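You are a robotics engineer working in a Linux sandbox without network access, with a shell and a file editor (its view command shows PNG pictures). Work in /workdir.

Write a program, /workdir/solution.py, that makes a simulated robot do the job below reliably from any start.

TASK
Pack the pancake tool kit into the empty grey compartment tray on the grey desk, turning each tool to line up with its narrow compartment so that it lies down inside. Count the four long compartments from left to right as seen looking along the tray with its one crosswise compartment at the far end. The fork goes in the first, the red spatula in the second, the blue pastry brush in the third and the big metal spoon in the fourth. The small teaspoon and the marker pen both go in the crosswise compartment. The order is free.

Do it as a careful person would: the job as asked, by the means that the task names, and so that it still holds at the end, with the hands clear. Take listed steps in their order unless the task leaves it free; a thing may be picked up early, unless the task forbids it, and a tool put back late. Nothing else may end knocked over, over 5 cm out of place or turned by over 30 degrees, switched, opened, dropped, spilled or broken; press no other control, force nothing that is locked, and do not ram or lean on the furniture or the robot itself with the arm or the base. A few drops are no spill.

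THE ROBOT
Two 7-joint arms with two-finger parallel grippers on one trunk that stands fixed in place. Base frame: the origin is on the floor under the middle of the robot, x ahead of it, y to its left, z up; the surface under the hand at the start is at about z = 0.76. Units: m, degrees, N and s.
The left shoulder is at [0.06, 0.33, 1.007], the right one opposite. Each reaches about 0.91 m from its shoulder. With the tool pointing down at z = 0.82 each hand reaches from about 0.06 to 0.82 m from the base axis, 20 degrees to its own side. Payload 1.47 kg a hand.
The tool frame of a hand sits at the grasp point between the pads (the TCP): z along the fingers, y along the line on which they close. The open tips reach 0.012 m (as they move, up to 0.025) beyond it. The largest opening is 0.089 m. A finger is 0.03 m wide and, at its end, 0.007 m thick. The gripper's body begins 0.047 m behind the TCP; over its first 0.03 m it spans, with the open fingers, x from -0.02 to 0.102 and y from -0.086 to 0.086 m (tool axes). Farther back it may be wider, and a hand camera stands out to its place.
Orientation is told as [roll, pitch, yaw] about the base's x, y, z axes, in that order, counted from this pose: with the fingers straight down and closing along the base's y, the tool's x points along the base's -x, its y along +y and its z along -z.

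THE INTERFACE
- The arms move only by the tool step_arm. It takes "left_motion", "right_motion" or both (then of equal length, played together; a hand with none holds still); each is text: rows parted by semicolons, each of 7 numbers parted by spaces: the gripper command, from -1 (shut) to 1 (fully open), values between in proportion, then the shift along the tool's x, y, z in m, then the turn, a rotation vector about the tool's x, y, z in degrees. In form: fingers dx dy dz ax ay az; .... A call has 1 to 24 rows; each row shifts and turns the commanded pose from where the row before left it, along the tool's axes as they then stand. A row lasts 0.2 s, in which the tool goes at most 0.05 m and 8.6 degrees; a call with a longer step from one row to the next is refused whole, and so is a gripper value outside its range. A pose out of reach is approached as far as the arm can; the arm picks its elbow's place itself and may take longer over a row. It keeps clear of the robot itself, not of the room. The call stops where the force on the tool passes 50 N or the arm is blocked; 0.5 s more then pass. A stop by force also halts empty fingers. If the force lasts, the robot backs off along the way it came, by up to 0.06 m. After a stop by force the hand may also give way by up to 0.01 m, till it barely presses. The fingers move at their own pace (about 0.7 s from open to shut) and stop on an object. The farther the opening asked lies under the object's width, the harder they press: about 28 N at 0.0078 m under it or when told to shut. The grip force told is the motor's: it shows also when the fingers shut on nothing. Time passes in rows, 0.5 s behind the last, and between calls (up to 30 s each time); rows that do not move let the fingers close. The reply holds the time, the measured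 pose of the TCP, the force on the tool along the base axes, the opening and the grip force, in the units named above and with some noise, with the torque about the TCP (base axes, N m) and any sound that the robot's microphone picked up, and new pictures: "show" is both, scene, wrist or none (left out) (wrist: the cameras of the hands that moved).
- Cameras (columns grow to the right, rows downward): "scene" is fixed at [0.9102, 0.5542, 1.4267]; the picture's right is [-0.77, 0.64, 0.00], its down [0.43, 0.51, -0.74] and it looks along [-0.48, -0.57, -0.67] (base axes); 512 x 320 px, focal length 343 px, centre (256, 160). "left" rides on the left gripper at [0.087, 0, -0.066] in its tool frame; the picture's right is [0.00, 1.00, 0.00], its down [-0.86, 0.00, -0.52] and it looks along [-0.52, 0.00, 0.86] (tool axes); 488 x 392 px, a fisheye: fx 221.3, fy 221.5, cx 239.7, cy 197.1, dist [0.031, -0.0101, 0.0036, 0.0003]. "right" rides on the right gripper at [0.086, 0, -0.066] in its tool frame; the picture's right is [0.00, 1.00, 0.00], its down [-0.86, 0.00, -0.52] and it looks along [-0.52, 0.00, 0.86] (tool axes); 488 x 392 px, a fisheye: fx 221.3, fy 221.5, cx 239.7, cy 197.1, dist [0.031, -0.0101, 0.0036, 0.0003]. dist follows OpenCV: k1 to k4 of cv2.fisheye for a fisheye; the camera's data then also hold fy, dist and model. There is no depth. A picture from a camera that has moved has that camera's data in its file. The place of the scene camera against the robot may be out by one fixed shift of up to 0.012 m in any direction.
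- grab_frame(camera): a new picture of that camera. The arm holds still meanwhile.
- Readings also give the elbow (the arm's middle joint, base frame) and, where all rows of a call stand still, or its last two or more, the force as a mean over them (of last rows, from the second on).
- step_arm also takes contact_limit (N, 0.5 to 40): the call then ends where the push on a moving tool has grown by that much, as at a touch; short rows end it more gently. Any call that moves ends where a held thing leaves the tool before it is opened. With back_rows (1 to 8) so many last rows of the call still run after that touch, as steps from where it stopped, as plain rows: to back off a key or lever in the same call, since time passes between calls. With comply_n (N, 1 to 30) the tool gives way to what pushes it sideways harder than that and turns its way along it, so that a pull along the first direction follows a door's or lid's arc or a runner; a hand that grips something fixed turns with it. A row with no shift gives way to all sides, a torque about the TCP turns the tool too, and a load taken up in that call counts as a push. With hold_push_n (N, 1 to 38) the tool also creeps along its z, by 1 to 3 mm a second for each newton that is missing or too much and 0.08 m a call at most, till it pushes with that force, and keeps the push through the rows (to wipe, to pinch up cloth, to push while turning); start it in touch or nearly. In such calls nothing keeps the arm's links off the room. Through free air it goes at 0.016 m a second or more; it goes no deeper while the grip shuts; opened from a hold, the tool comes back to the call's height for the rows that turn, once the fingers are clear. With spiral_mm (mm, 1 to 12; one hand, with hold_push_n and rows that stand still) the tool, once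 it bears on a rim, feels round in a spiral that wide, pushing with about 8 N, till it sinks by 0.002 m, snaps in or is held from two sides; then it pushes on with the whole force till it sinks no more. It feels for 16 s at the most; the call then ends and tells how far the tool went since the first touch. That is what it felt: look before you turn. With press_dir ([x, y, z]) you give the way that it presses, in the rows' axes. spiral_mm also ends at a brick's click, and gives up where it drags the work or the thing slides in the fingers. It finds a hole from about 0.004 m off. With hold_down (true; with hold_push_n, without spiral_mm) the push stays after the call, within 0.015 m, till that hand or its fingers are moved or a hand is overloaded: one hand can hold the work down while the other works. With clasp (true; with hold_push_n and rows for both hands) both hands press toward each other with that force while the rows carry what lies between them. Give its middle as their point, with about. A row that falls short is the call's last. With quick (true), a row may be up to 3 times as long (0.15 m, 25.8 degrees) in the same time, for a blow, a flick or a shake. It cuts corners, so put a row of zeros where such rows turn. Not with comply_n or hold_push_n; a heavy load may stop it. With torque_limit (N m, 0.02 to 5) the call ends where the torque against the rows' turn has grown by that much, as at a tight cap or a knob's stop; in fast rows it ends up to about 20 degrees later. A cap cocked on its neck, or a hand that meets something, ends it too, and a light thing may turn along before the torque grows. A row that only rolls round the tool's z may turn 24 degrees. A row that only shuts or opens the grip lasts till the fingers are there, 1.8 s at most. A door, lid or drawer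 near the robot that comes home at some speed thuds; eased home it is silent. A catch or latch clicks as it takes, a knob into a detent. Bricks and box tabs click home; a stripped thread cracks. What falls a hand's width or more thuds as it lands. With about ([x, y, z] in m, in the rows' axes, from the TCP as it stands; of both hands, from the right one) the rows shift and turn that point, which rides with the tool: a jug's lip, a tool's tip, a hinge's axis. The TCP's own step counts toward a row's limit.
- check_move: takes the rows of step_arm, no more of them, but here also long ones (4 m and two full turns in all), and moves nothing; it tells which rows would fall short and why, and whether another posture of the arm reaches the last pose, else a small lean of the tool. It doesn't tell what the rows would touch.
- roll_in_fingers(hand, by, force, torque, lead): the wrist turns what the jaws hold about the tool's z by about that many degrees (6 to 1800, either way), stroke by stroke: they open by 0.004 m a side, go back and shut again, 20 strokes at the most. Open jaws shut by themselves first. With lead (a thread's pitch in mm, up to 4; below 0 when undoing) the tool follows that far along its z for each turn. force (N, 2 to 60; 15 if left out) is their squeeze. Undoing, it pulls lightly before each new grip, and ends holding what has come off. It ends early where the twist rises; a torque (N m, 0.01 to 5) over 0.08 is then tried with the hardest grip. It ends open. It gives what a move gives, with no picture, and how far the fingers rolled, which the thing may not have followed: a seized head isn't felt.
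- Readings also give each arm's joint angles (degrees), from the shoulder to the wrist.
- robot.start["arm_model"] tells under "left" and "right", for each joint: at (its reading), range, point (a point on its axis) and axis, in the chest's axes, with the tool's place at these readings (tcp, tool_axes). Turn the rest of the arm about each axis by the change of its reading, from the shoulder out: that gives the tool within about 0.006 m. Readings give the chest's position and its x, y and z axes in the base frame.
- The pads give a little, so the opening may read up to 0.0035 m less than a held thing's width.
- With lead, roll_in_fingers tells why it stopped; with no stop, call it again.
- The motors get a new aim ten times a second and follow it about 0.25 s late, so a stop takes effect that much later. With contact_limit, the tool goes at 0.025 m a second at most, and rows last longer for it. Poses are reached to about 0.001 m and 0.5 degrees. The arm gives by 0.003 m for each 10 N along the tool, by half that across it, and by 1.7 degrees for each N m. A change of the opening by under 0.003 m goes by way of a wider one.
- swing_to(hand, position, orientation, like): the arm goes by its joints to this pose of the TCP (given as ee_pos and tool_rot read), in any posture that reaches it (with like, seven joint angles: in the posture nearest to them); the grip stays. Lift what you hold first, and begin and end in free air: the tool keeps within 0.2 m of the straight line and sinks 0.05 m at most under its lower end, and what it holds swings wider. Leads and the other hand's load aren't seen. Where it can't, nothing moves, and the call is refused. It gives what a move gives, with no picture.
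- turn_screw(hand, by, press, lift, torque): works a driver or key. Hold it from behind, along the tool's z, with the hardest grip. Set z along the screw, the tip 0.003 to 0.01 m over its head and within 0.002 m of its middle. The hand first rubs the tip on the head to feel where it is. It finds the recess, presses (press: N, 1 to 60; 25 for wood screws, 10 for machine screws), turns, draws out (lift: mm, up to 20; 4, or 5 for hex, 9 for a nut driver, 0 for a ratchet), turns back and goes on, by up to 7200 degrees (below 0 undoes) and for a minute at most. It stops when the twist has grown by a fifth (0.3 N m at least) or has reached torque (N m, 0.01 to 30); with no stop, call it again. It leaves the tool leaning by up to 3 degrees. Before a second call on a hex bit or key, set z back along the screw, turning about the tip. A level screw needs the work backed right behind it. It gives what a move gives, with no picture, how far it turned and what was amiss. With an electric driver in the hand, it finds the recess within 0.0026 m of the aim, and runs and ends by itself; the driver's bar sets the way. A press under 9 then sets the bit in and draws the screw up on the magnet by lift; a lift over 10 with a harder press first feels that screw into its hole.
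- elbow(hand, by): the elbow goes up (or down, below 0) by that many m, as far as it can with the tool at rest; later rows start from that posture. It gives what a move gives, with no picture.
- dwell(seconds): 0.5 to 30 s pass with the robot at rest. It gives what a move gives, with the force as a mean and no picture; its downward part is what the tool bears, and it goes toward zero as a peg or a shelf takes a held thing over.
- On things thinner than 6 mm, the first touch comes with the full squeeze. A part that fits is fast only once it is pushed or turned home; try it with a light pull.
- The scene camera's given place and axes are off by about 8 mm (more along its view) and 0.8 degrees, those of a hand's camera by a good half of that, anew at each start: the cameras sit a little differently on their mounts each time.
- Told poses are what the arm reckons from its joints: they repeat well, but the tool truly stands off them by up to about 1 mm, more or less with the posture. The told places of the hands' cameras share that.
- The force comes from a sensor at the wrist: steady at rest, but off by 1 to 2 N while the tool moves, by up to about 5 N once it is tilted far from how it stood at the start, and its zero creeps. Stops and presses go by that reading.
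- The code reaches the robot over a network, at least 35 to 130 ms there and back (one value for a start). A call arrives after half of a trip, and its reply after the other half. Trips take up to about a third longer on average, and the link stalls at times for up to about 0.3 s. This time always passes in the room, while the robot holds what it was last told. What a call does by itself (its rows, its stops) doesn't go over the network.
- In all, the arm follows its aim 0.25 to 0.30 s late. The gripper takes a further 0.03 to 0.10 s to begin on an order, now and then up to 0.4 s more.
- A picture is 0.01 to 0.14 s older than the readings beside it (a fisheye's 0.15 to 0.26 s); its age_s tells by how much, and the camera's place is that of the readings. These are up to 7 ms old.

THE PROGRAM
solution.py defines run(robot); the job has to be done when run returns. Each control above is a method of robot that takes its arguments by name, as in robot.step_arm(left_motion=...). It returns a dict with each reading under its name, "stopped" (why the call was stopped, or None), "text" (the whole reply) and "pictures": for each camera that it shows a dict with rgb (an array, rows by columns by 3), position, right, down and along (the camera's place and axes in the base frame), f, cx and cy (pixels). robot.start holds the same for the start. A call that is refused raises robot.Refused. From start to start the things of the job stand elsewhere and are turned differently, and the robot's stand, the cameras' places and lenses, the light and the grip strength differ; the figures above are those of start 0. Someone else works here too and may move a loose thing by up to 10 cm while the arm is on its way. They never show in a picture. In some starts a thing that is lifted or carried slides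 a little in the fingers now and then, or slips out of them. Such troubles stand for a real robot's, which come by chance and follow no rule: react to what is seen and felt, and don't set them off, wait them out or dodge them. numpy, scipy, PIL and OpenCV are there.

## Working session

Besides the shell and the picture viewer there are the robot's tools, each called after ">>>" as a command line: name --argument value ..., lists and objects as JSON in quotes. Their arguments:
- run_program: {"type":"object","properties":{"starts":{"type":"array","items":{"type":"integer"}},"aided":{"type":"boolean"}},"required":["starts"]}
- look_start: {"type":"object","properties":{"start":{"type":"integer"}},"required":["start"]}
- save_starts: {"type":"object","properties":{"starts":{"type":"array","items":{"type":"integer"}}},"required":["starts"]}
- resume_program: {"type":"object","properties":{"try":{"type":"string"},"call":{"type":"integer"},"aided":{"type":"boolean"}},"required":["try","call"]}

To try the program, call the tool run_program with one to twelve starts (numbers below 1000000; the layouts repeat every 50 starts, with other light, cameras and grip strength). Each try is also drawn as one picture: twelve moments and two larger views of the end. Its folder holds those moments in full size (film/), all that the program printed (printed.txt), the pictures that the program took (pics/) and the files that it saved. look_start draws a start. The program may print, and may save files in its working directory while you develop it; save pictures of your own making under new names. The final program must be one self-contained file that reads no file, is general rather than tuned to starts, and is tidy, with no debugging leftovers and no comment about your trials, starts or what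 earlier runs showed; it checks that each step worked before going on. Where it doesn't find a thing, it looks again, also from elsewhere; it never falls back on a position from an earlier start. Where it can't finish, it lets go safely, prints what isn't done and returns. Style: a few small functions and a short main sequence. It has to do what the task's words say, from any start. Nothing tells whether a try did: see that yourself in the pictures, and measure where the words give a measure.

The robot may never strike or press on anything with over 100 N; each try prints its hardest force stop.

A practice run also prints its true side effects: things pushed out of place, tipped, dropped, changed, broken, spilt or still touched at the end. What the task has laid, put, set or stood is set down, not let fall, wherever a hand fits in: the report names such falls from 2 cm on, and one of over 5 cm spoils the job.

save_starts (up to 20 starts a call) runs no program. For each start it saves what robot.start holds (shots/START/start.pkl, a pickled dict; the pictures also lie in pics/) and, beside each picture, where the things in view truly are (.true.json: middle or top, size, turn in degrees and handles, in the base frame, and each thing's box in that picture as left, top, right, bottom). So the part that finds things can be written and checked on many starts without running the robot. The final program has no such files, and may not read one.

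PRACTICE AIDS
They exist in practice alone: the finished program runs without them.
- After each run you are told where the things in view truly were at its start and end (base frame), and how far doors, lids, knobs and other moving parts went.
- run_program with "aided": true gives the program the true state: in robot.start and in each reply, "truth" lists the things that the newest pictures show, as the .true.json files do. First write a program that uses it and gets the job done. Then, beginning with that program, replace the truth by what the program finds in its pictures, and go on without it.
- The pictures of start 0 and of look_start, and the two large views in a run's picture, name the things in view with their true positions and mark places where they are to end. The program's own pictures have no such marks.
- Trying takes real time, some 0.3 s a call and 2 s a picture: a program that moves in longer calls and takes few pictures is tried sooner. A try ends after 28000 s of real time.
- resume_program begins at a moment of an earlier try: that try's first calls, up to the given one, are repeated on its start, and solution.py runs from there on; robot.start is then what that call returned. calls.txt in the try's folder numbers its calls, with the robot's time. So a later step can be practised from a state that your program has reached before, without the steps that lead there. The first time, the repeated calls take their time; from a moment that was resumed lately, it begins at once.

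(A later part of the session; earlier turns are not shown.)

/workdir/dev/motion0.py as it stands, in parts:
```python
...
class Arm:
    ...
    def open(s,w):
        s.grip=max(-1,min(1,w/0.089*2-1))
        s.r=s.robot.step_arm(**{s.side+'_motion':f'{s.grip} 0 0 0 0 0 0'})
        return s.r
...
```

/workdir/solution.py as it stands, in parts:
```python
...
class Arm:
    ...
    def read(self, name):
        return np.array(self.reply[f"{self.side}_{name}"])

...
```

View /workdir/runs/021_start170/film.png

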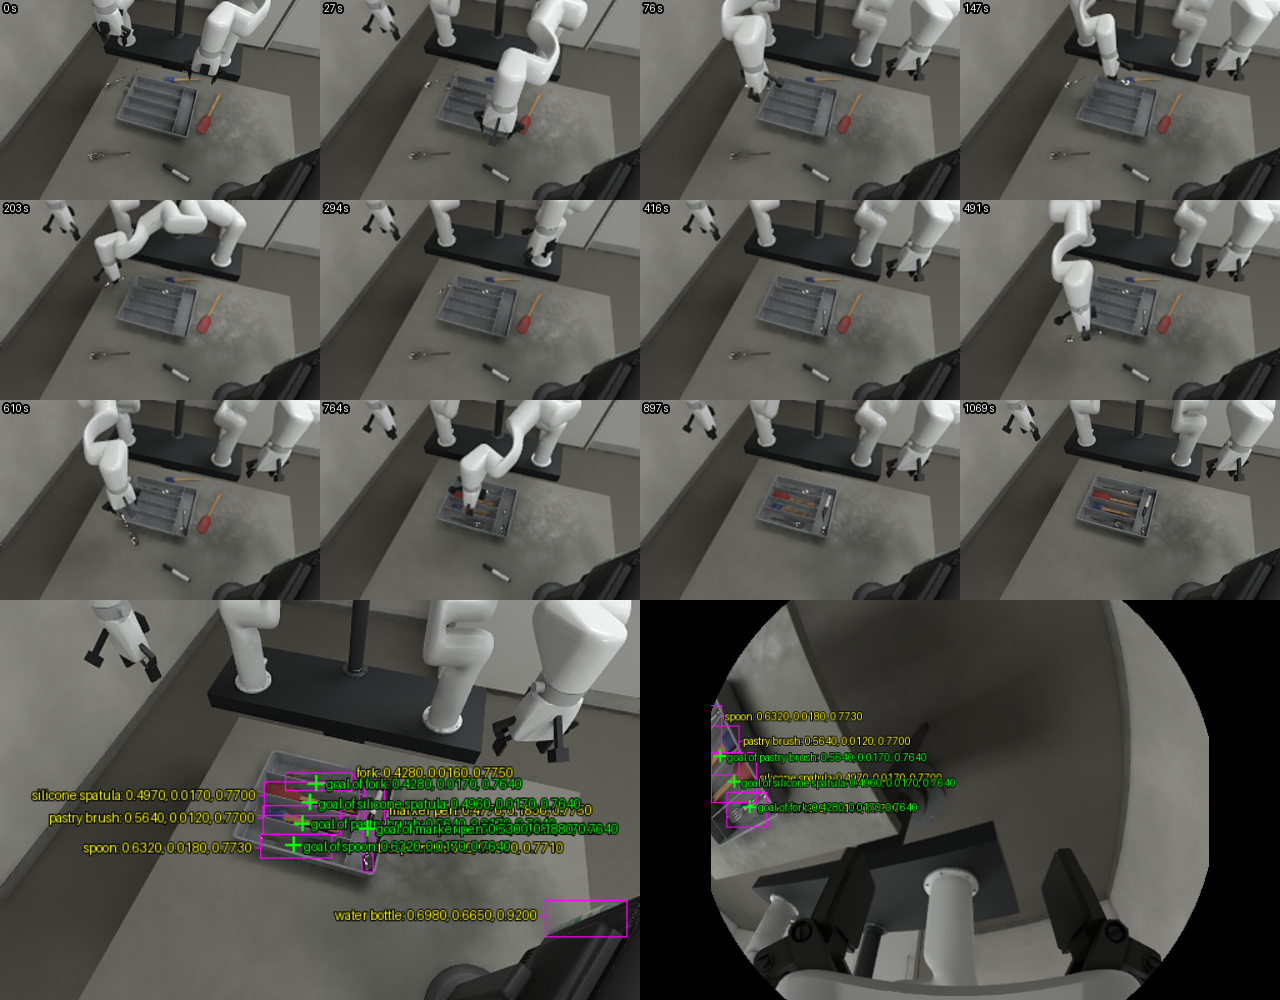

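```bash
cd /workdir && sed -n 400,760p solution.py
```

```text
        tray = fit_tray(views, raised(guess, -DIVIDER), (14, 7, 3, 2), calibrate=True)
        if tray is not None:
            tray = max(tray, tray @ frame(yaw=180), key=partial(crosswise_wall, views))
            return fit_tray(views, tray, (3, 2), calibrate=True)
    return None


# --------------------------------------------------------- finding the tools

Fit = namedtuple("Fit", "merit tool pose trust")
Sighting = namedtuple("Sighting", "pose score")
SURE = np.inf                                # the score of a tool just handled or seen from close by


def likeness(tool, pose, changes, views, tray):
    """How well the tool's colours and outline match the views, for each of many small nudges of its pose."""
    nearby = np.array([pose] + [nudged(pose, change) for change in np.eye(6)])
    blend = np.float32(np.c_[1 - changes.sum(1), changes])

    def mean(colour, points, if_hidden=0.0):
        places = np.array([apply(near, points) for near in nearby])
        total = seen = 0
        for view in views:
            pixels, weight = np.float32(view.pixels(places)), np.float32(view.sees(places[0], tray))
            values = lookup(view.maps[colour], np.tensordot(blend, pixels, 1))
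            if colour == "edge":
                run = np.gradient(pixels[0], axis=-2)
                turned = values.view(np.complex64)[..., 0] * np.exp(2j * np.arctan2(run[..., 0], run[..., 1]))
                values = turned.real - 0.3 * abs(turned.imag)
            total, seen = total + np.tensordot(values, weight, weight.ndim), seen + weight.sum()
        hidden = max(0.4 * weight.size - seen, 0)
        return (total + if_hidden * hidden) / (seen + hidden)

    cues = [mean(part.colour, part.inside) - part.against * mean(part.colour, part.around, 0.25)
            for part in tool.parts]
    cues += [mean("edge", stretch) for stretch in (*tool.handle, *np.split(tool.head, 3, axis=1))]
    positive = np.logaddexp(0, 30 * np.array(cues, float)) / 30
    weights = (1, 3, 1, 1, 2, 2, 2) if tool.metal else (3, 3, 1, 1, 1, 1, 1)
    return np.exp(np.average(np.log(positive), axis=0, weights=weights))


def fit_tool(tool, pose, views, tray, spread):
    """Search ever closer around a pose, with nudges of about spread at first; gives (score, pose)."""
    scatter = np.diag(np.square(spread))
    for count, hopeless in ((600, 0.09), (300, 0.13), (300, 0.16), (200, 0), (200, 0), (200, 0)):
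        changes = np.vstack([np.zeros(6), RANDOM.multivariate_normal(np.zeros(6), scatter, count)])
        scores = likeness(tool, pose, changes, views, tray)
        best = changes[np.argsort(-scores)[:15]]
        pose, scatter = nudged(pose, best[0]), 0.2 * scatter + np.cov(best.T)
        if scores.max() < hopeless:
            break
    return scores.max(), pose


def rests(tool, guess, views, tray):
    """The ways in which a tool seen at a guess may lie, as (pose, is flat): flat, or propped up."""
    camera = np.mean([view.position for view in views], axis=0)
    if len(views) > 2:
        camera = guess[:3, 3] + (0, 0, 1)
    rays = apply(guess, [(-tool.end, 0, 0), (tool.end, 0, 0)]) - camera
    inside = zone(within(tray, apply(guess, tool.edge))) != OUTSIDE
    propped = [(0.05, 0.05), (0, 0.05), (0.05, 0), (0, 0.085), (0.085, 0)] if inside.any() else [(0.01, 0.01)]
    for heights in [(FLOOR * (inside.mean() > 0.5),) * 2] + propped:
        tail, head = camera + rays * ((DESK + 8 * MM + np.array(heights) - camera[2]) / rays[:, 2])[:, None]
        slope = np.degrees(np.arcsin((tail - head)[2] / (2 * tool.end)))
        pose = frame((tail + head) / 2 - (0, 0, 8 * MM), bearing(head - tail), pitch=slope)
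        yield pose, heights not in propped


def support(tool, pose, tray):
    """1, or less if a tool at this pose would float or cut through a wall or the floor."""
    points = within(tray, apply(pose, tool.edge * (0.97, 0.5, 1)))
    zones, heights = zone(points), points[:, 2]
    cuts = len(set(zones[heights < DIVIDER - 0.012]) - {WALL}) > 1 or heights.min() < -8 * MM
    ends = within(tray, apply(pose, tool.edge))
    borne = heights.max() < 0.045 or spatial.distance.cdist(ends, WALL_EDGES).min() < 0.02
    return 1 if borne and not cuts else 0.65


def evenness(tool, pose, views):
    """1, or less if the ground is much darker on one side of the pose, as along the desk's edge."""
    flanks = apply(pose, tool.sides(-tool.end, tool.end, margin=9 * MM))
    steps = [np.subtract(*lookup(view.maps["level"], view.pixels(flanks))) for view in views]
    weights = [view.sees(flanks).prod(0) + 1e-9 for view in views]
    return ramp(abs(np.average(steps, weights=weights)), 1.5, 0.6)


def prior(expected, refuted, tool, pose):
    """How much speaks for a pose, given where the tool is expected or was looked for in vain."""
    def near(place):
        return np.linalg.norm((place - pose)[:2, 3]) < 0.03

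    if tool in expected:
        return 1.25 if near(expected[tool]) else 0.85
    return 0.65 ** sum(map(near, refuted[tool]))


def candidates(tools, views, tray, odds):
    """Fits of the tools to the views; lying flat and good odds(tool, pose) add to a fit's merit."""
    colours = {part.colour for tool in tools for part in tool.parts}
    for height, count in ((0, 4), (DIVIDER, 2)):
        plan = plan_view(views, colours, DESK + height + 8 * MM, tray)
        guesses = [(tool, guess) for tool in tools for guess in scan(tool.parts, *plan, 6)[:count]]
        for tool, guess in guesses:
            for rest, flat in rests(tool, guess, views, tray):
                spread, credit = ((4, 2.5, 0, 2.5, 0, 0), 1.15) if flat else ((6, 2.5, 5, 2.5, 0, 4), 1)
                score, pose = fit_tool(tool, rest, views, tray, spread)
                if score > tool.least:
                    trust = support(tool, pose, tray) * evenness(tool, pose, views)
                    yield Fit(score * trust * credit * odds(tool, pose), tool, pose, trust)


def find_tools(views, tray, odds):
    """Sightings of the tools that the views show; what one tool explains is blotted out."""
    found = {}
    for metal in (False, True):
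        fits = candidates([tool for tool in TOOLS if tool.metal == metal], views, tray, odds)
        for _, tool, pose, trust in sorted(fits, key=lambda fit: -fit.merit):
            times_seen = sum(view.sees(apply(pose, tool.edge), tray).mean() for view in views)
            if tool in found or times_seen < 0.7:
                continue
            score = trust * likeness(tool, pose, np.zeros((1, 6)), views, tray)[0]
            if score > tool.least:
                found[tool] = Sighting(pose, score * odds(tool, pose) * min(times_seen / 2, 1) ** 0.5)
                for view, part, colour in itertools.product(views, tool.parts, ("metal", "shine")):
                    view.blot(view.maps[colour], apply(pose, part.inside * (1.05, 1.3, 1)))
    return found
# -------------------------------------------------------------------- moving

class Setback(Exception):
    """A step did not work; the job looks again and retries."""


class Impasse(Setback):
    """A setback after which the job goes on with the other tools first."""


def hand_pose(xyz, yaw, roll=0.0, pitch=0.0):
    """A hand turned by yaw and then leant about the base's axes, so that yaw does not move the wrist."""
    return frame(xyz, yaw, roll, pitch, "zxy") @ DOWN


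def coordinates(pose):
    """A hand's pose as x, y, z, yaw, roll, pitch."""
    return np.r_[pose[:3, 3], Rotation.from_matrix((pose @ DOWN)[:3, :3]).as_euler("zxy", degrees=True)]


class Arm:
    """One arm with its gripper and camera."""

    def __init__(self, robot, side):
        self.robot, self.side, self.reply = robot, side, robot.start
        self.sign = 1 if side == "left" else -1
        self.shoulder = np.add(robot.start["chest position"], robot.start["arm_model"][side]["point"][0])
        self.mount = np.zeros(6)             # the camera's shift and turn from its told place
        self.opening = OPEN                  # the opening last asked for
        self.load = []                       # points on each part of the held tool, in the tool frame

    def read(self, name):
        return np.array(self.reply[f"{self.side}_{name}"])

    @property
    def pose(self):
        pose = frame(self.read("ee_pos"))
        pose[:3, :3] = Rotation.from_euler("xyz", self.read("tool_rot"), degrees=True).as_matrix()
        return pose @ DOWN

    @property
    def holds(self):
        return self.read("width") > self.opening + 1.5 * MM

    def check_hold(self):
        if not self.holds:
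            raise Setback("it slipped out of the fingers")

    def twist(self, pose):
        """Roughly the angle of the last joint with the hand at a pose."""
        return self.sign * (coordinates(pose)[3] - bearing(pose[:3, 3] - self.shoulder)) % 360 - 180

    def stretch(self, pose):
        """The least distance from the shoulder to the wrist with the hand at a pose."""
        x, y, z = within(pose, self.shoulder)
        return np.hypot(np.hypot(x, y) - 0.076, z + 0.247)

    def strain(self, pose):
        """How awkward a pose is for the arm; infinite beyond its reach or the wrist's turn."""
        stretch = self.stretch(pose)
        twist = abs(self.twist(pose)) if stretch < 0.641 else 180
        if twist > 145:
            return np.inf
        return 10 * stretch + 600 * max(stretch - 0.63, 0) + 0.3 * max(twist - 100, 0)

    def handiest(self, poses):
        """The one of the hand's poses that keeps the wrist nearest to the middle of its turn."""
        return min(poses, key=lambda pose: abs(self.twist(pose) - 0.3 * self.twist(self.pose)))

    def above(self, pose, height=TRAVEL):
        """The pose raised till the finger tips are that high and even a drooping tool clears the tray."""
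        tips = apply(pose, (0, 0, TIP))
        lift = max(DESK + height - tips[2], 0)
        for points in self.load:
            points = apply(pose, points)
            lowest = points[:, 2] - np.linalg.norm(points - tips, axis=1) * np.sin(np.radians(DROOP))
            lift = max(lift, DESK + RIM + 0.012 - lowest.min())
        return raised(pose, lift)

    def play(self, rows, **options):
        """Run rows of shifts and turns; tells why they stopped early, if they did."""
        for first in range(0, len(rows), 24):
            text = "; ".join(" ".join(f"{value:.5f}" for value in (2 * self.opening / OPEN - 1, *row))
                             for row in rows[first:first + 24])
            self.reply = self.robot.step_arm(**{f"{self.side}_motion": text}, **options)
            if self.reply["stopped"]:
                return self.reply["stopped"]
        return None

    def move(self, *poses, step=0.04, **options):
        """Go through the poses in straight lines, never turning the wrist past its end, and settle."""
        last, rows = self.pose, []
        start, twist = coordinates(last), self.read("joint angles")[6]
        for pose in poses:
            way = coordinates(pose) - start
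            swing = bearing(pose[:3, 3] - self.shoulder) - bearing(start[:3] - self.shoulder)
            turn = swing + self.sign * (self.twist(pose) - twist)
            if np.hypot(*way[:2]) < 0.06 and pose[:3, 0] @ last[:3, 0] > 0.99:
                turn = 0
            way[3] += 360 * round((turn - way[3]) / 360)
            count = 1 + int(max(np.linalg.norm(way[:3]) / step, abs(way[3:]).sum() / 8))
            for point in np.linspace(start, start + way, count + 1)[1:]:
                here = hand_pose(point[:3], *point[3:])
                change = np.linalg.inv(last) @ here
                rows.append([*change[:3, 3], *Rotation.from_matrix(change[:3, :3]).as_rotvec(degrees=True)])
                last = here
            start, twist = start + way, twist + self.sign * (way[3] - swing)
        return self.play(rows + [np.zeros(6)] * 2, **options)

    def travel(self, pose):
        """Rise, cross over and come down to a pose in free air."""
        for _ in range(2):
            stopped = self.move(self.above(self.pose), self.above(pose), pose)
            if stopped or apart(self.pose, pose) < 4 * MM:
                break
        if stopped or apart(self.pose, pose) > 0.02:
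            raise Setback(stopped or f"the {self.side} hand fell short of its goal")

    def feel(self, pose, force=2.5):
        """Go slowly to a pose or till something is touched; tells how far short of it the hand is."""
        self.move(pose, step=5 * MM, contact_limit=force)
        return np.linalg.norm((self.pose - pose)[:3, 3])

    def set_opening(self, width):
        self.opening = min(width, OPEN)
        self.play([np.zeros(6)])

    def release(self):
        """Part the fingers a little and draw them straight out."""
        if self.holds:
            self.set_opening(self.read("width") + RELEASE + 2 * MM)
        self.load = []
        back = self.pose @ frame((0, 0, -0.02))
        self.move(back, self.above(back), step=0.02)

    def straighten(self):
        """Swing an elbow that has wandered sideways back on top, where the joints have most room."""
        angles = self.read("joint angles")
        if abs(angles[2]) > 45:
            self.move(self.above(self.pose, 0.15))
            position = self.read("ee_pos")
            heading = -self.sign * bearing(position - self.shoulder)
            posture = np.array([heading, 95 - 0.85 * angles[3], 0, angles[3], 0, 70, angles[6]])
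            self.reply = self.robot.swing_to(hand=self.side, position=position.tolist(),
                                             orientation=self.read("tool_rot").tolist(), like=posture.tolist())

    def park(self):
        pose = hand_pose((0.38, self.sign * 0.46, DESK + 0.25), self.sign * 200)
        if apart(self.pose, pose) > 0.02:
            self.straighten()
            self.travel(pose)

    def snap(self):
        return View(self.robot.grab_frame(camera=self.side)["pictures"][self.side], self)

    def viewpoint(self, camera, yaw):
        """The hand's pose that puts its camera at a place, or as near to that as the arm gets."""
        outward = (camera - self.shoulder) * (1, 1, 0)
        outward /= np.linalg.norm(outward)
        for short in np.arange(0, 0.6, 0.01):
            lean = min(250 * short, 25) * outward
            pose = hand_pose(camera - max(short - 0.1, 0) * outward, yaw, lean[1], -lean[0])
            if self.stretch(pose @ frame(-CAMERA)) < 0.63:
                break
        return pose @ frame(-CAMERA)

    def look(self, camera, *yaws):
        """Take a picture from a place, with the hand at the handiest of the yaws."""
        self.straighten()
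        if not self.holds:
            self.opening = OPEN
        self.travel(self.handiest(self.viewpoint(camera, yaw) for yaw in yaws))
        return self.snap()


# ------------------------------------------------------------------ planning

# A grip is told in the tool's frame; hand and place are poses of the hand, in_hand is the tool's in it.
Grip = namedtuple("Grip", "x turn pitch depth")
Pick = namedtuple("Pick", "cost arm grip opening hand in_hand firm")
Plan = namedtuple("Plan", "cost action pick place")
ROLLS = (0, -5, 5, -10, 10, -15, 15, -21, 21, -27, 27)
PITCHES = range(-36, 37, 6)
FIRM = 3.3 * MM                              # how far past a tool's middle the tips reach in a firm hold
DEEP = 12 * MM                               # and how far at the most


def cheapest(plans):
    return min(plans, key=lambda plan: plan.cost, default=None)


def clearance(hand, opening, obstacles):
    """Roughly the least distance from the hand to obstacle points; below zero if they meet."""
    x, y, z = within(hand, obstacles).T
    back = TIP - z
    thickness = np.interp(back, (0.008, 0.01, 0.039, 0.053, 0.063), (0.007, 0.013, 0.013, 0.027, 0.05))
    fingers = np.max([-back, abs(x) - 0.015, abs(y) - opening / 2 - thickness], axis=0)
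    body = np.max([0.068 - back, abs(x - 0.038) - 0.066, abs(y) - 0.065], axis=0)
    housing = np.max([0.09 - back, abs(x - 0.025) - 0.085, abs(y) - 0.065], axis=0)
    return np.min([fingers, body, housing], initial=1)


def gripping(tool, pose, grip, roll):
    """The hand's pose on a tool, rolled by some degrees about the tool's axis."""
    return (pose @ frame((grip.x, 0, tool.height(grip.x)), grip.turn, roll, grip.pitch)
            @ DOWN @ frame((0, 0, grip.depth - TIP)))


def picks(tool, pose, arms, walls, others):
    """All the ways to get the fingers round a tool's handle, as deep as the floor allows."""
    floor = min(pose[2, 3], DESK + FLOOR) + 1 * MM
    for (rank, x), turn, pitch, roll in itertools.product(enumerate(tool.grips), (180, 0), PITCHES, ROLLS):
        level = gripping(tool, pose, Grip(x, turn, pitch, 0), roll)
        lean, height = abs(level[2, :3]), apply(level, (0, 0, TIP))[2] - floor
        for play in (8 * MM, 5 * MM, 3 * MM):
            opening = 2 * (tool.half([x - 0.015, x + 0.015]).max() + play)
            depth = min((height - lean[:2] @ (0.015, opening / 2 + 0.007)) / lean[2], DEEP)
            overlap = depth + 0.009 * abs(np.sin(np.radians(pitch)))
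            hand, shallow = (level @ frame((0, 0, down)) for down in (depth, min(depth, DEEP / 2)))
            room = clearance(shallow, opening, walls) if overlap > -1.5 * MM else 0
            if room < 1 * MM:
                continue
            risks = (8 * MM - play, 5 * MM - overlap, 5 * MM - room,
                     2 * MM - clearance(hand, opening, walls), 5 * MM - clearance(hand, opening, others))
            cost = (3 * rank + 4 * (turn == 0) + 0.5 * abs(pitch) + 1.5 * abs(roll)
                    + np.maximum(risks, 0) @ (3000, 3000, 4000, 4000, 4000))
            for arm in arms:
                if arm.strain(hand) < np.inf:
                    yield Pick(cost + arm.strain(hand), arm, Grip(x, turn, pitch, depth), opening, hand,
                               in_hand=np.linalg.inv(hand) @ pose, firm=overlap > FIRM)


def berths(tool, tray, others):
    """Poses for a tool in its compartment, either way round, each with a cost for crowding."""
```

```bash
cd /workdir && sed -n 760,1080p solution.py
```

```text
    """Poses for a tool in its compartment, either way round, each with a cost for crowding."""
    for (rank, (along, across, turn)), flip in itertools.product(enumerate(tool.berths), (0, 180)):
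        goal = nudged(compartment(tool.slot, tray), (along, across, 0, turn + flip))
        crowding = np.sum(tool.gap(within(goal, others)) < 1 * MM)
        bowl_inward = tool.metal and tool.slot is CROSSWISE and (along > 0) == (flip > 0)
        yield 0.5 * rank + 15 * np.sqrt(crowding) + 40 * bowl_inward, goal


def lift_plan(tool, options, tray, others):
    """The cheapest firm pick together with a way to lay the tool in its compartment, or None."""
    goals, walls = list(berths(tool, tray, others)), apply(tray, WALL_FACES)
    best = Plan(np.inf, None, None, None)
    for pick in filter(lambda option: option.firm, options):
        grip = pick.grip._replace(depth=min(pick.grip.depth, tool.height(pick.grip.x) - 1 * MM))
        parted = 2 * tool.half(grip.x) + RELEASE
        for (penalty, goal), roll in itertools.product(goals, ROLLS[:7]):
            cost = pick.cost + penalty + 1.5 * abs(roll)
            if cost < best.cost:
                place = gripping(tool, goal, grip, roll)
                cost += pick.arm.strain(place) + 0.01 * abs(pick.arm.twist(place) - pick.arm.twist(pick.hand))
                if cost < best.cost and clearance(place, parted, walls) > 0:
                    best = Plan(cost, "lift", pick, place)
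    return best if best.pick else None


def slide_plan(tool, pose, options, obstacles):
    """A way to pinch a tool that is awkward to lift and slide it nearer and more in line with the arm."""
    plans, shifts = [], np.linspace(-0.06, 0.06, 7)
    for pick, x, y, turn in itertools.product(options[:8], shifts, shifts, range(-40, 41, 20)):
        pivot = apply(pose, (pick.grip.x, 0, 0))
        moves = [frame(pivot + (part * x, part * y, 0), part * turn) @ frame(-pivot) for part in (0.3, 0.6, 1)]
        if np.hypot(x, y) > 0.01 and all(tool.gap(within(move @ pose, obstacles)).min() > 3 * MM
                                         and clearance(move @ pick.hand, pick.opening, obstacles) > 0
                                         and pick.arm.strain(move @ pick.hand) < np.inf for move in moves):
            goal = moves[-1] @ pose
            outward = (goal[:3, 3] - pick.arm.shoulder)[:2]
            room = min(tool.gap(within(goal, obstacles)).min(), 0.04)
            awkward = max(np.linalg.norm(outward) - 0.15 * abs(outward @ goal[:2, 0]), 0.55) - room
            cost = pick.cost + 500 * awkward + 50 * np.hypot(x, y)
            plans.append(Plan(cost, "slide", pick, moves[-1] @ pick.hand))
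    return cheapest(plans)


def drag_plan(tool, pose, arms, walls):
    """A way to press the shut finger tips on a tool and draw it sideways, off a wall or off its edge."""
    plans = []
    for arm, x, turn, pitch, roll in itertools.product(arms, tool.grips, (180, 0), PITCHES[::2], ROLLS):
        grip = Grip(x, turn, pitch, 0)
        hand = gripping(tool, pose, grip, roll)
        if arm.strain(hand) < np.inf and clearance(hand, 0, walls) > -2 * MM:
            pick = Pick(0, arm, grip, 0, hand, np.linalg.inv(hand) @ pose, False)
            for side in (-0.02, 0.02):
                halfway, place = (frame(part * side * pose[:3, 1]) @ hand for part in (0.5, 1))
                room = min(clearance(halfway, 0, walls), clearance(place, 0, walls), 0.02)
                astray = np.linalg.norm(place[:3, 3] - walls.mean(0))
                cost = abs(roll) + abs(pitch) + arm.strain(place) + 100 * astray - 2000 * room
                plans.append(Plan(cost, "drag", pick, place))
    return cheapest(plans)


# ------------------------------------------------------------------- the job

# The left camera's places over the desk, each with the hand's yaw; the right arm mirrors them.
SURVEY = [((0.32, 0.21, 0.34), 50), ((0.33, -0.02, 0.33), 70), ((0.62, 0.00, 0.30), 90),
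          ((0.80, 0.17, 0.34), 180), ((0.50, 0.27, 0.34), 270)]
ROUNDS = 5                                   # most times to go over all the tools
TRIES = 6                                    # most moves of one tool in a round


class Job:
    """What is known about the tray and the tools, and the steps that pack them."""

    def __init__(self, robot):
        self.arms = [Arm(robot, "left"), Arm(robot, "right")]
        self.arm = self.arms[0]              # the arm at work; the other one is parked
        self.setbacks = (Setback, robot.Refused)
        self.tray = None
        self.places = {}                     # the best sighting of each tool
        self.refuted = defaultdict(list)     # where each tool has been looked for since it was last found
        self.misses = 0                      # grasps that have failed in a row
        self.undone = dict.fromkeys(TOOLS, "the tray was not found")

    def use(self, arm):
        """Put an arm to work and the other one out of its way."""
        for other in self.arms:
            if other is not arm:
                other.park()
        self.arm = arm
        return arm

    def use_nearer(self, pose):
        """Use the arm that is nearer to a pose, unless the one at work reaches it about as well."""
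        def effort(arm):
            return max(np.linalg.norm((pose[:3, 3] - arm.shoulder)[:2]), 0.6) - 0.05 * (arm is self.arm)
        return self.use(min(self.arms, key=effort))

    @property
    def sure(self):
        """The poses of the tools that were handled or seen from close by."""
        return {tool: seen.pose for tool, seen in self.places.items() if seen.score == SURE}

    def note_tools(self, views):
        """Find the tools in the views and keep the better sighting of each."""
        for tool, seen in find_tools(views, self.tray, partial(prior, self.sure, self.refuted)).items():
            if tool not in self.places or seen.score > self.places[tool].score:
                self.places[tool] = seen

    def note_tray(self, tray):
        """Take over the tray's new pose; what lay in it has moved along."""
        for tool, seen in self.places.items():
            if zone(within(self.tray, seen.pose[:3, 3])) != OUTSIDE:
                self.places[tool] = seen._replace(pose=tray @ np.linalg.inv(self.tray) @ seen.pose)
        self.tray = tray

    def survey(self, arm):
        """Look over the tray and one side of the desk, each time from slightly different places."""
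        level = DESK - 0.07 * self.use(arm).holds
        for _ in range(3):
            views = [arm.look((x, y * arm.sign, level + z) + RANDOM.uniform(-0.015, 0.015, 3), yaw * arm.sign)
                     for (x, y, z), yaw in SURVEY]
            tray = find_tray(views)
            if tray is not None:
                self.note_tray(tray)
                self.note_tools(views)
                return
        raise Setback("the tray was not found")

    def look_around(self):
        """Find the tray and the loose tools afresh, with each hand's camera in turn."""
        self.places = {tool: seen for tool, seen in self.places.items() if tool not in self.undone}
        for arm in self.arms:
            with suppress(*self.setbacks):
                self.survey(arm)

    def sweep(self):
        """Look straight down into every compartment."""
        arm, views = self.use_nearer(self.tray), []
        for slot in SLOTS:
            middle = compartment(slot, self.tray)
            yaw = bearing(middle[:3, 0])
            views.append(arm.look(apply(middle, (0, 0, 0.3)), yaw, yaw + 180))
        self.note_tools(views)

    def inspect(self, tool):
        """Look closely at the place where a tool should be, from two sides; gives its pose or None."""
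        guess = self.places.pop(tool).pose
        self.refuted[tool].append(guess)
        arm, views = self.use_nearer(guess), []
        yaws = bearing(guess[:3, 0]) + np.array([0, 180])
        stance = arm.handiest(hand_pose(guess[:3, 3], yaw) for yaw in yaws) @ DOWN
        for aside in (-0.026, 0.026):
            camera = apply(stance, (0.04 - tool.end, aside, 0.2) + RANDOM.uniform(-0.005, 0.005, 3))
            views.append(arm.look(camera, bearing(stance[:3, 0])))
        if not tray_stays(views, self.tray):
            self.survey(arm)
        found = find_tools(views, self.tray, partial(prior, {**self.sure, tool: guess}, self.refuted))
        self.places = {**found, **self.places}
        if tool not in found or apart(found[tool].pose, guess) > 0.025:
            return None
        self.places[tool] = Sighting(found[tool].pose, SURE)
        self.refuted[tool].clear()
        return found[tool].pose

    def locate(self, tool):
        """The tool's pose, confirmed from close by; if it isn't where it was, search for it."""
        searches = [self.sweep] + [partial(self.survey, arm) for arm in self.arms]
        for _ in range(9):
            with suppress(*self.setbacks):
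                if tool in self.places:
                    pose = self.inspect(tool)
                    if pose is not None:
                        return pose
                elif searches:
                    searches.pop(0)()
        raise Impasse("it was not found")

    def others(self, tool):
        """Points on the other tools."""
        return np.reshape([apply(seen.pose, other.edge) for other, seen in self.places.items()
                           if other is not tool], (-1, 3))

    def plan(self, tool, pose):
        """How to bring the tool into its compartment, or failing that to a handier place."""
        for other, place in self.sure.items():
            points = within(compartment(tool.slot, self.tray), apply(place, other.edge))
            if other.slot != tool.slot and (abs(points) < (0.12, 0.025, 1)).all(1).any():
                raise Impasse(f"the {other.name} is in its way")
        walls, others, plan = apply(self.tray, WALL_FACES), self.others(tool), None
        if self.misses < 2:
            options = sorted(picks(tool, pose, self.arms, walls, others), key=lambda pick: pick.cost)
            plan = (lift_plan(tool, options, self.tray, others)
                    or slide_plan(tool, pose, options, np.vstack([walls, others])))
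        if plan is None:
            plan, self.misses = drag_plan(tool, pose, self.arms, walls), 0
        if plan is None:
            raise Impasse("the fingers cannot get at it")
        return plan

    def approach(self, pick):
        arm = self.use(pick.arm)
        arm.straighten()
        arm.opening = pick.opening
        arm.travel(pick.hand @ frame((0, 0, -0.06)))

    def grasp(self, tool, pick):
        """Lower the fingers round the handle, close them and check by their opening that they hold it."""
        arm, width = self.arm, 2 * tool.half(pick.grip.x)
        self.misses += 1
        if arm.feel(pick.hand) > max(pick.grip.depth - 1 * MM, 4 * MM):
            raise Setback("the fingers met something on the way down")
        arm.set_opening(0 if pick.firm else max(width - 5 * MM, 0))
        if not arm.holds or abs(arm.read("width") - width) > 7 * MM:
            arm.set_opening(pick.opening)
            raise Setback("the fingers did not close on its handle")
        self.misses = 0
        arm.load = [apply(pick.in_hand, part.inside * (1.03, 1.3, 1)) for part in tool.parts]

    def carry(self, tool, plan):
        """Lift the tool, see that its compartment is still there, and lay it down inside."""
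        arm = self.arm
        arm.move(raised(arm.pose, 0.02), step=0.01)
        for _ in range(3):
            arm.check_hold()
            arm.travel(arm.above(plan.place))
            if tray_stays([arm.snap()], self.tray):
                return self.lay(plan.place)
            self.survey(arm)
            plan = lift_plan(tool, [plan.pick], self.tray, self.others(tool))
            if plan is None:
                break
        raise Setback("the tray is not where it was")

    def lay(self, place):
        """Lower the tool to the floor; if an end catches on a wall, try a little farther along."""
        arm = self.arm
        for along in (0, 4, -4, 9, -9):
            goal = raised(nudged(place, (along, 0, 0)), -1 * MM)
            if along:
                arm.travel(arm.above(goal))
            down = arm.feel(goal) < 7 * MM or arm.holds and arm.feel(goal) < 0.016
            arm.check_hold()
            if down:
                return
        raise Setback("it does not go down into its compartment")

    def slide(self, place):
        """Draw the pinched tool along the desk."""
        arm = self.arm
        arm.move(raised(arm.pose, 2 * MM), raised(place, 2 * MM), step=5 * MM, contact_limit=4)

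    def drag(self, start, end):
        """Set the finger tips lightly on the tool and draw it along."""
        arm = self.arm
        arm.feel(start @ frame((0, 0, DEEP)))
        arm.move(frame((end - start)[:3, 3]) @ arm.pose, step=2 * MM, hold_push_n=2.5)

    def put_back(self, pick):
        """Lay a tool that is still in the hand down where it was taken from."""
        arm = self.arm
        with suppress(*self.setbacks):
            arm.travel(raised(pick.hand, 0.06))
        arm.feel(raised(arm.pose, (pick.hand - arm.pose)[2, 3]))

    def shift(self, tool, plan):
        """Move the tool as planned; whatever happens, the hand ends empty and clear."""
        pick = plan.pick
        self.approach(pick)
        try:
            if plan.action == "drag":
                return self.drag(pick.hand, plan.place)
            self.grasp(tool, pick)
            if plan.action == "slide":
                return self.slide(plan.place)
            return self.carry(tool, plan)
        except self.setbacks:
            if self.arm.holds:
                self.put_back(pick)
            raise
        finally:
            if self.arm.load:
                last = self.arm.pose @ pick.in_hand
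                self.places[tool] = Sighting(frame((*last[:2, 3], DESK), bearing(last[:3, 0])), SURE)
            self.arm.release()

    def pack(self, tool):
        """Move the tool till it is seen to lie in its compartment; tells if it lay there from the first."""
        for attempt in range(TRIES):
            try:
                pose = self.locate(tool)
                if is_packed(tool, pose, self.tray):
                    self.undone.pop(tool, None)
                    return attempt == 0
                self.undone[tool] = "it was not seen to lie in its compartment"
                self.shift(tool, self.plan(tool, pose))
            except self.setbacks as setback:
                print(f"{tool.name}: {setback}")
                self.undone[tool] = setback
                if isinstance(setback, Impasse):
                    break
        return False


def run(robot):
    job = Job(robot)
    for _ in range(ROUNDS):
        job.look_around()
        if job.tray is not None and all([job.pack(tool) for tool in TOOLS]):
            break
    with suppress(*job.setbacks):
        job.arm.park()
    for tool, reason in job.undone.items():
        print(f"Not done: the {tool.name} is not packed ({reason}).")
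```

```bash
cd /workdir && cat dev/build.sh && ls dev && for f in dev/p[1-5]*.py; do echo "== $f"; head -n 3 $f | cat -A | cut -c1-100; echo ...; tail -n 3 $f | cat -A | cut -c1-100; done
```

```text
#!/bin/bash
# usage: build.sh final | build.sh dev [drop probability]
cd /workdir
if [ "$1" = final ]; then cat dev/p1_models.py dev/p2_vision.py dev/p3_motion.py dev/p4_plan.py dev/p5_job.py | grep -v '#DEV' > solution.py
else cat dev/p1_models.py dev/p2_vision.py dev/p3_motion.py dev/p4_plan.py dev/p5_job.py dev/devlog.py | sed "s/^DROP=0.0/DROP=${2:-0.0}/" > solution.py; fi
python -c "import ast;ast.parse(open('solution.py').read())"; wc -l solution.py
build.sh
cal0.py
cal1.py
cal2.py
common.py
devlog.py
e0.py
ed.py
feat0.py
lay.py
mock.py
motion0.py
off.py
p1_models.py
p2_vision.py
p3_motion.py
p4_plan.py
p5_grip.py
p5_job.py
p5_job0.py
p5_job1.py
reach.py
shape0.py
shape1.py
show.py
stats.py
t1.py
t10.py
t11.py
t12.py
t13.py
t14.py
t15.py
t16.py
t17.py
t18.py
t2.py
t3.py
t4.py
t5.py
t5b.py
t6.py
t7.py
t8.py
t9.py
vis0.py
x1.py
== dev/p1_models.py
"""Pack the six pancake tools into their compartments of the cutlery tray.$
$
The hand cameras find the tray and the tools. Each tool is then looked at from$
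...
    return bool((abs(ends) < (0.145, 0.034, 0.024)).all())$
$
$
== dev/p2_vision.py
# ------------------------------------------------------------------ pictures$
$
MIDDLE = np.s_[20:260, 100:390]              # the part of a picture clear of its rim and the hand$
...
                for view, part, colour in itertools.product(views, tool.parts, ("metal", "shine")):$
                    view.blot(view.maps[colour], apply(pose, part.inside * (1.05, 1.3, 1)))$
    return found$
== dev/p3_motion.py
# -------------------------------------------------------------------- moving$
$
class Setback(Exception):$
...
        return self.snap()$
$
$
== dev/p4_plan.py
# ------------------------------------------------------------------ planning$
$
# A grip is told in the tool's frame; hand and place are poses of the hand, in_hand is the tool's in
...
    return cheapest(plans)$
$
$
== dev/p5_grip.py
# dev: truth-driven job$
import pickle, time$
KEY={'red spatula':'silicone spatula','pastry brush':'pastry brush','fork':'fork','big spoon':'spoon
...
        st('back')$
        if a.move(frame((*(home[:2,3]-p[:2,3]),.004))@p,step=.02): continue$
        st('down'); a.set_opening(.025)$
== dev/p5_job.py
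# ------------------------------------------------------------------- the job$
$
# The left camera's places over the desk, each with the hand's yaw; the right arm mirrors them.$
...
        job.arm.park()$
    for tool, reason in job.undone.items():$
        print(f"Not done: the {tool.name} is not packed ({reason}).")$
== dev/p5_job0.py
# dev: truth-driven job$
import pickle, time$
KEY={'red spatula':'silicone spatula','pastry brush':'pastry brush','fork':'fork','big spoon':'spoon
...
            print('SETBACK',e,a.pose[:3,3],a.read('width')); L.tag='setback '+k; a.fingers=1; a.move
    finally:$
        pickle.dump(L.D,open('log.pkl','wb'))$
== dev/p5_job1.py
# ------------------------------------------------------------------- the job$
$
SURVEY = [((0.30, 0.17, 0.34), 40), ((0.62, 0, 0.30), 90), ((0.80, 0.17, 0.34), 180), ((0.50, 0.27, 
...
    job.arm.park()$
    for tool, reason in job.undone.items():$
        print(f"Not done: the {tool.name} is not packed ({reason}).")$
```

```bash
cd /workdir && printf '\n\n' >> dev/p2_vision.py && dev/build.sh final && diff solution.py runs/021_start169/solution.py; python - <<'E'
import ast
a=ast.dump(ast.parse(open('/workdir/solution.py').read()));b=ast.dump(ast.parse(open('/workdir/runs/021_start169/solution.py').read()))
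print('same code:',a==b)
E
```

```text
1073 solution.py
527,528d526
< 
< 
same code: True
```

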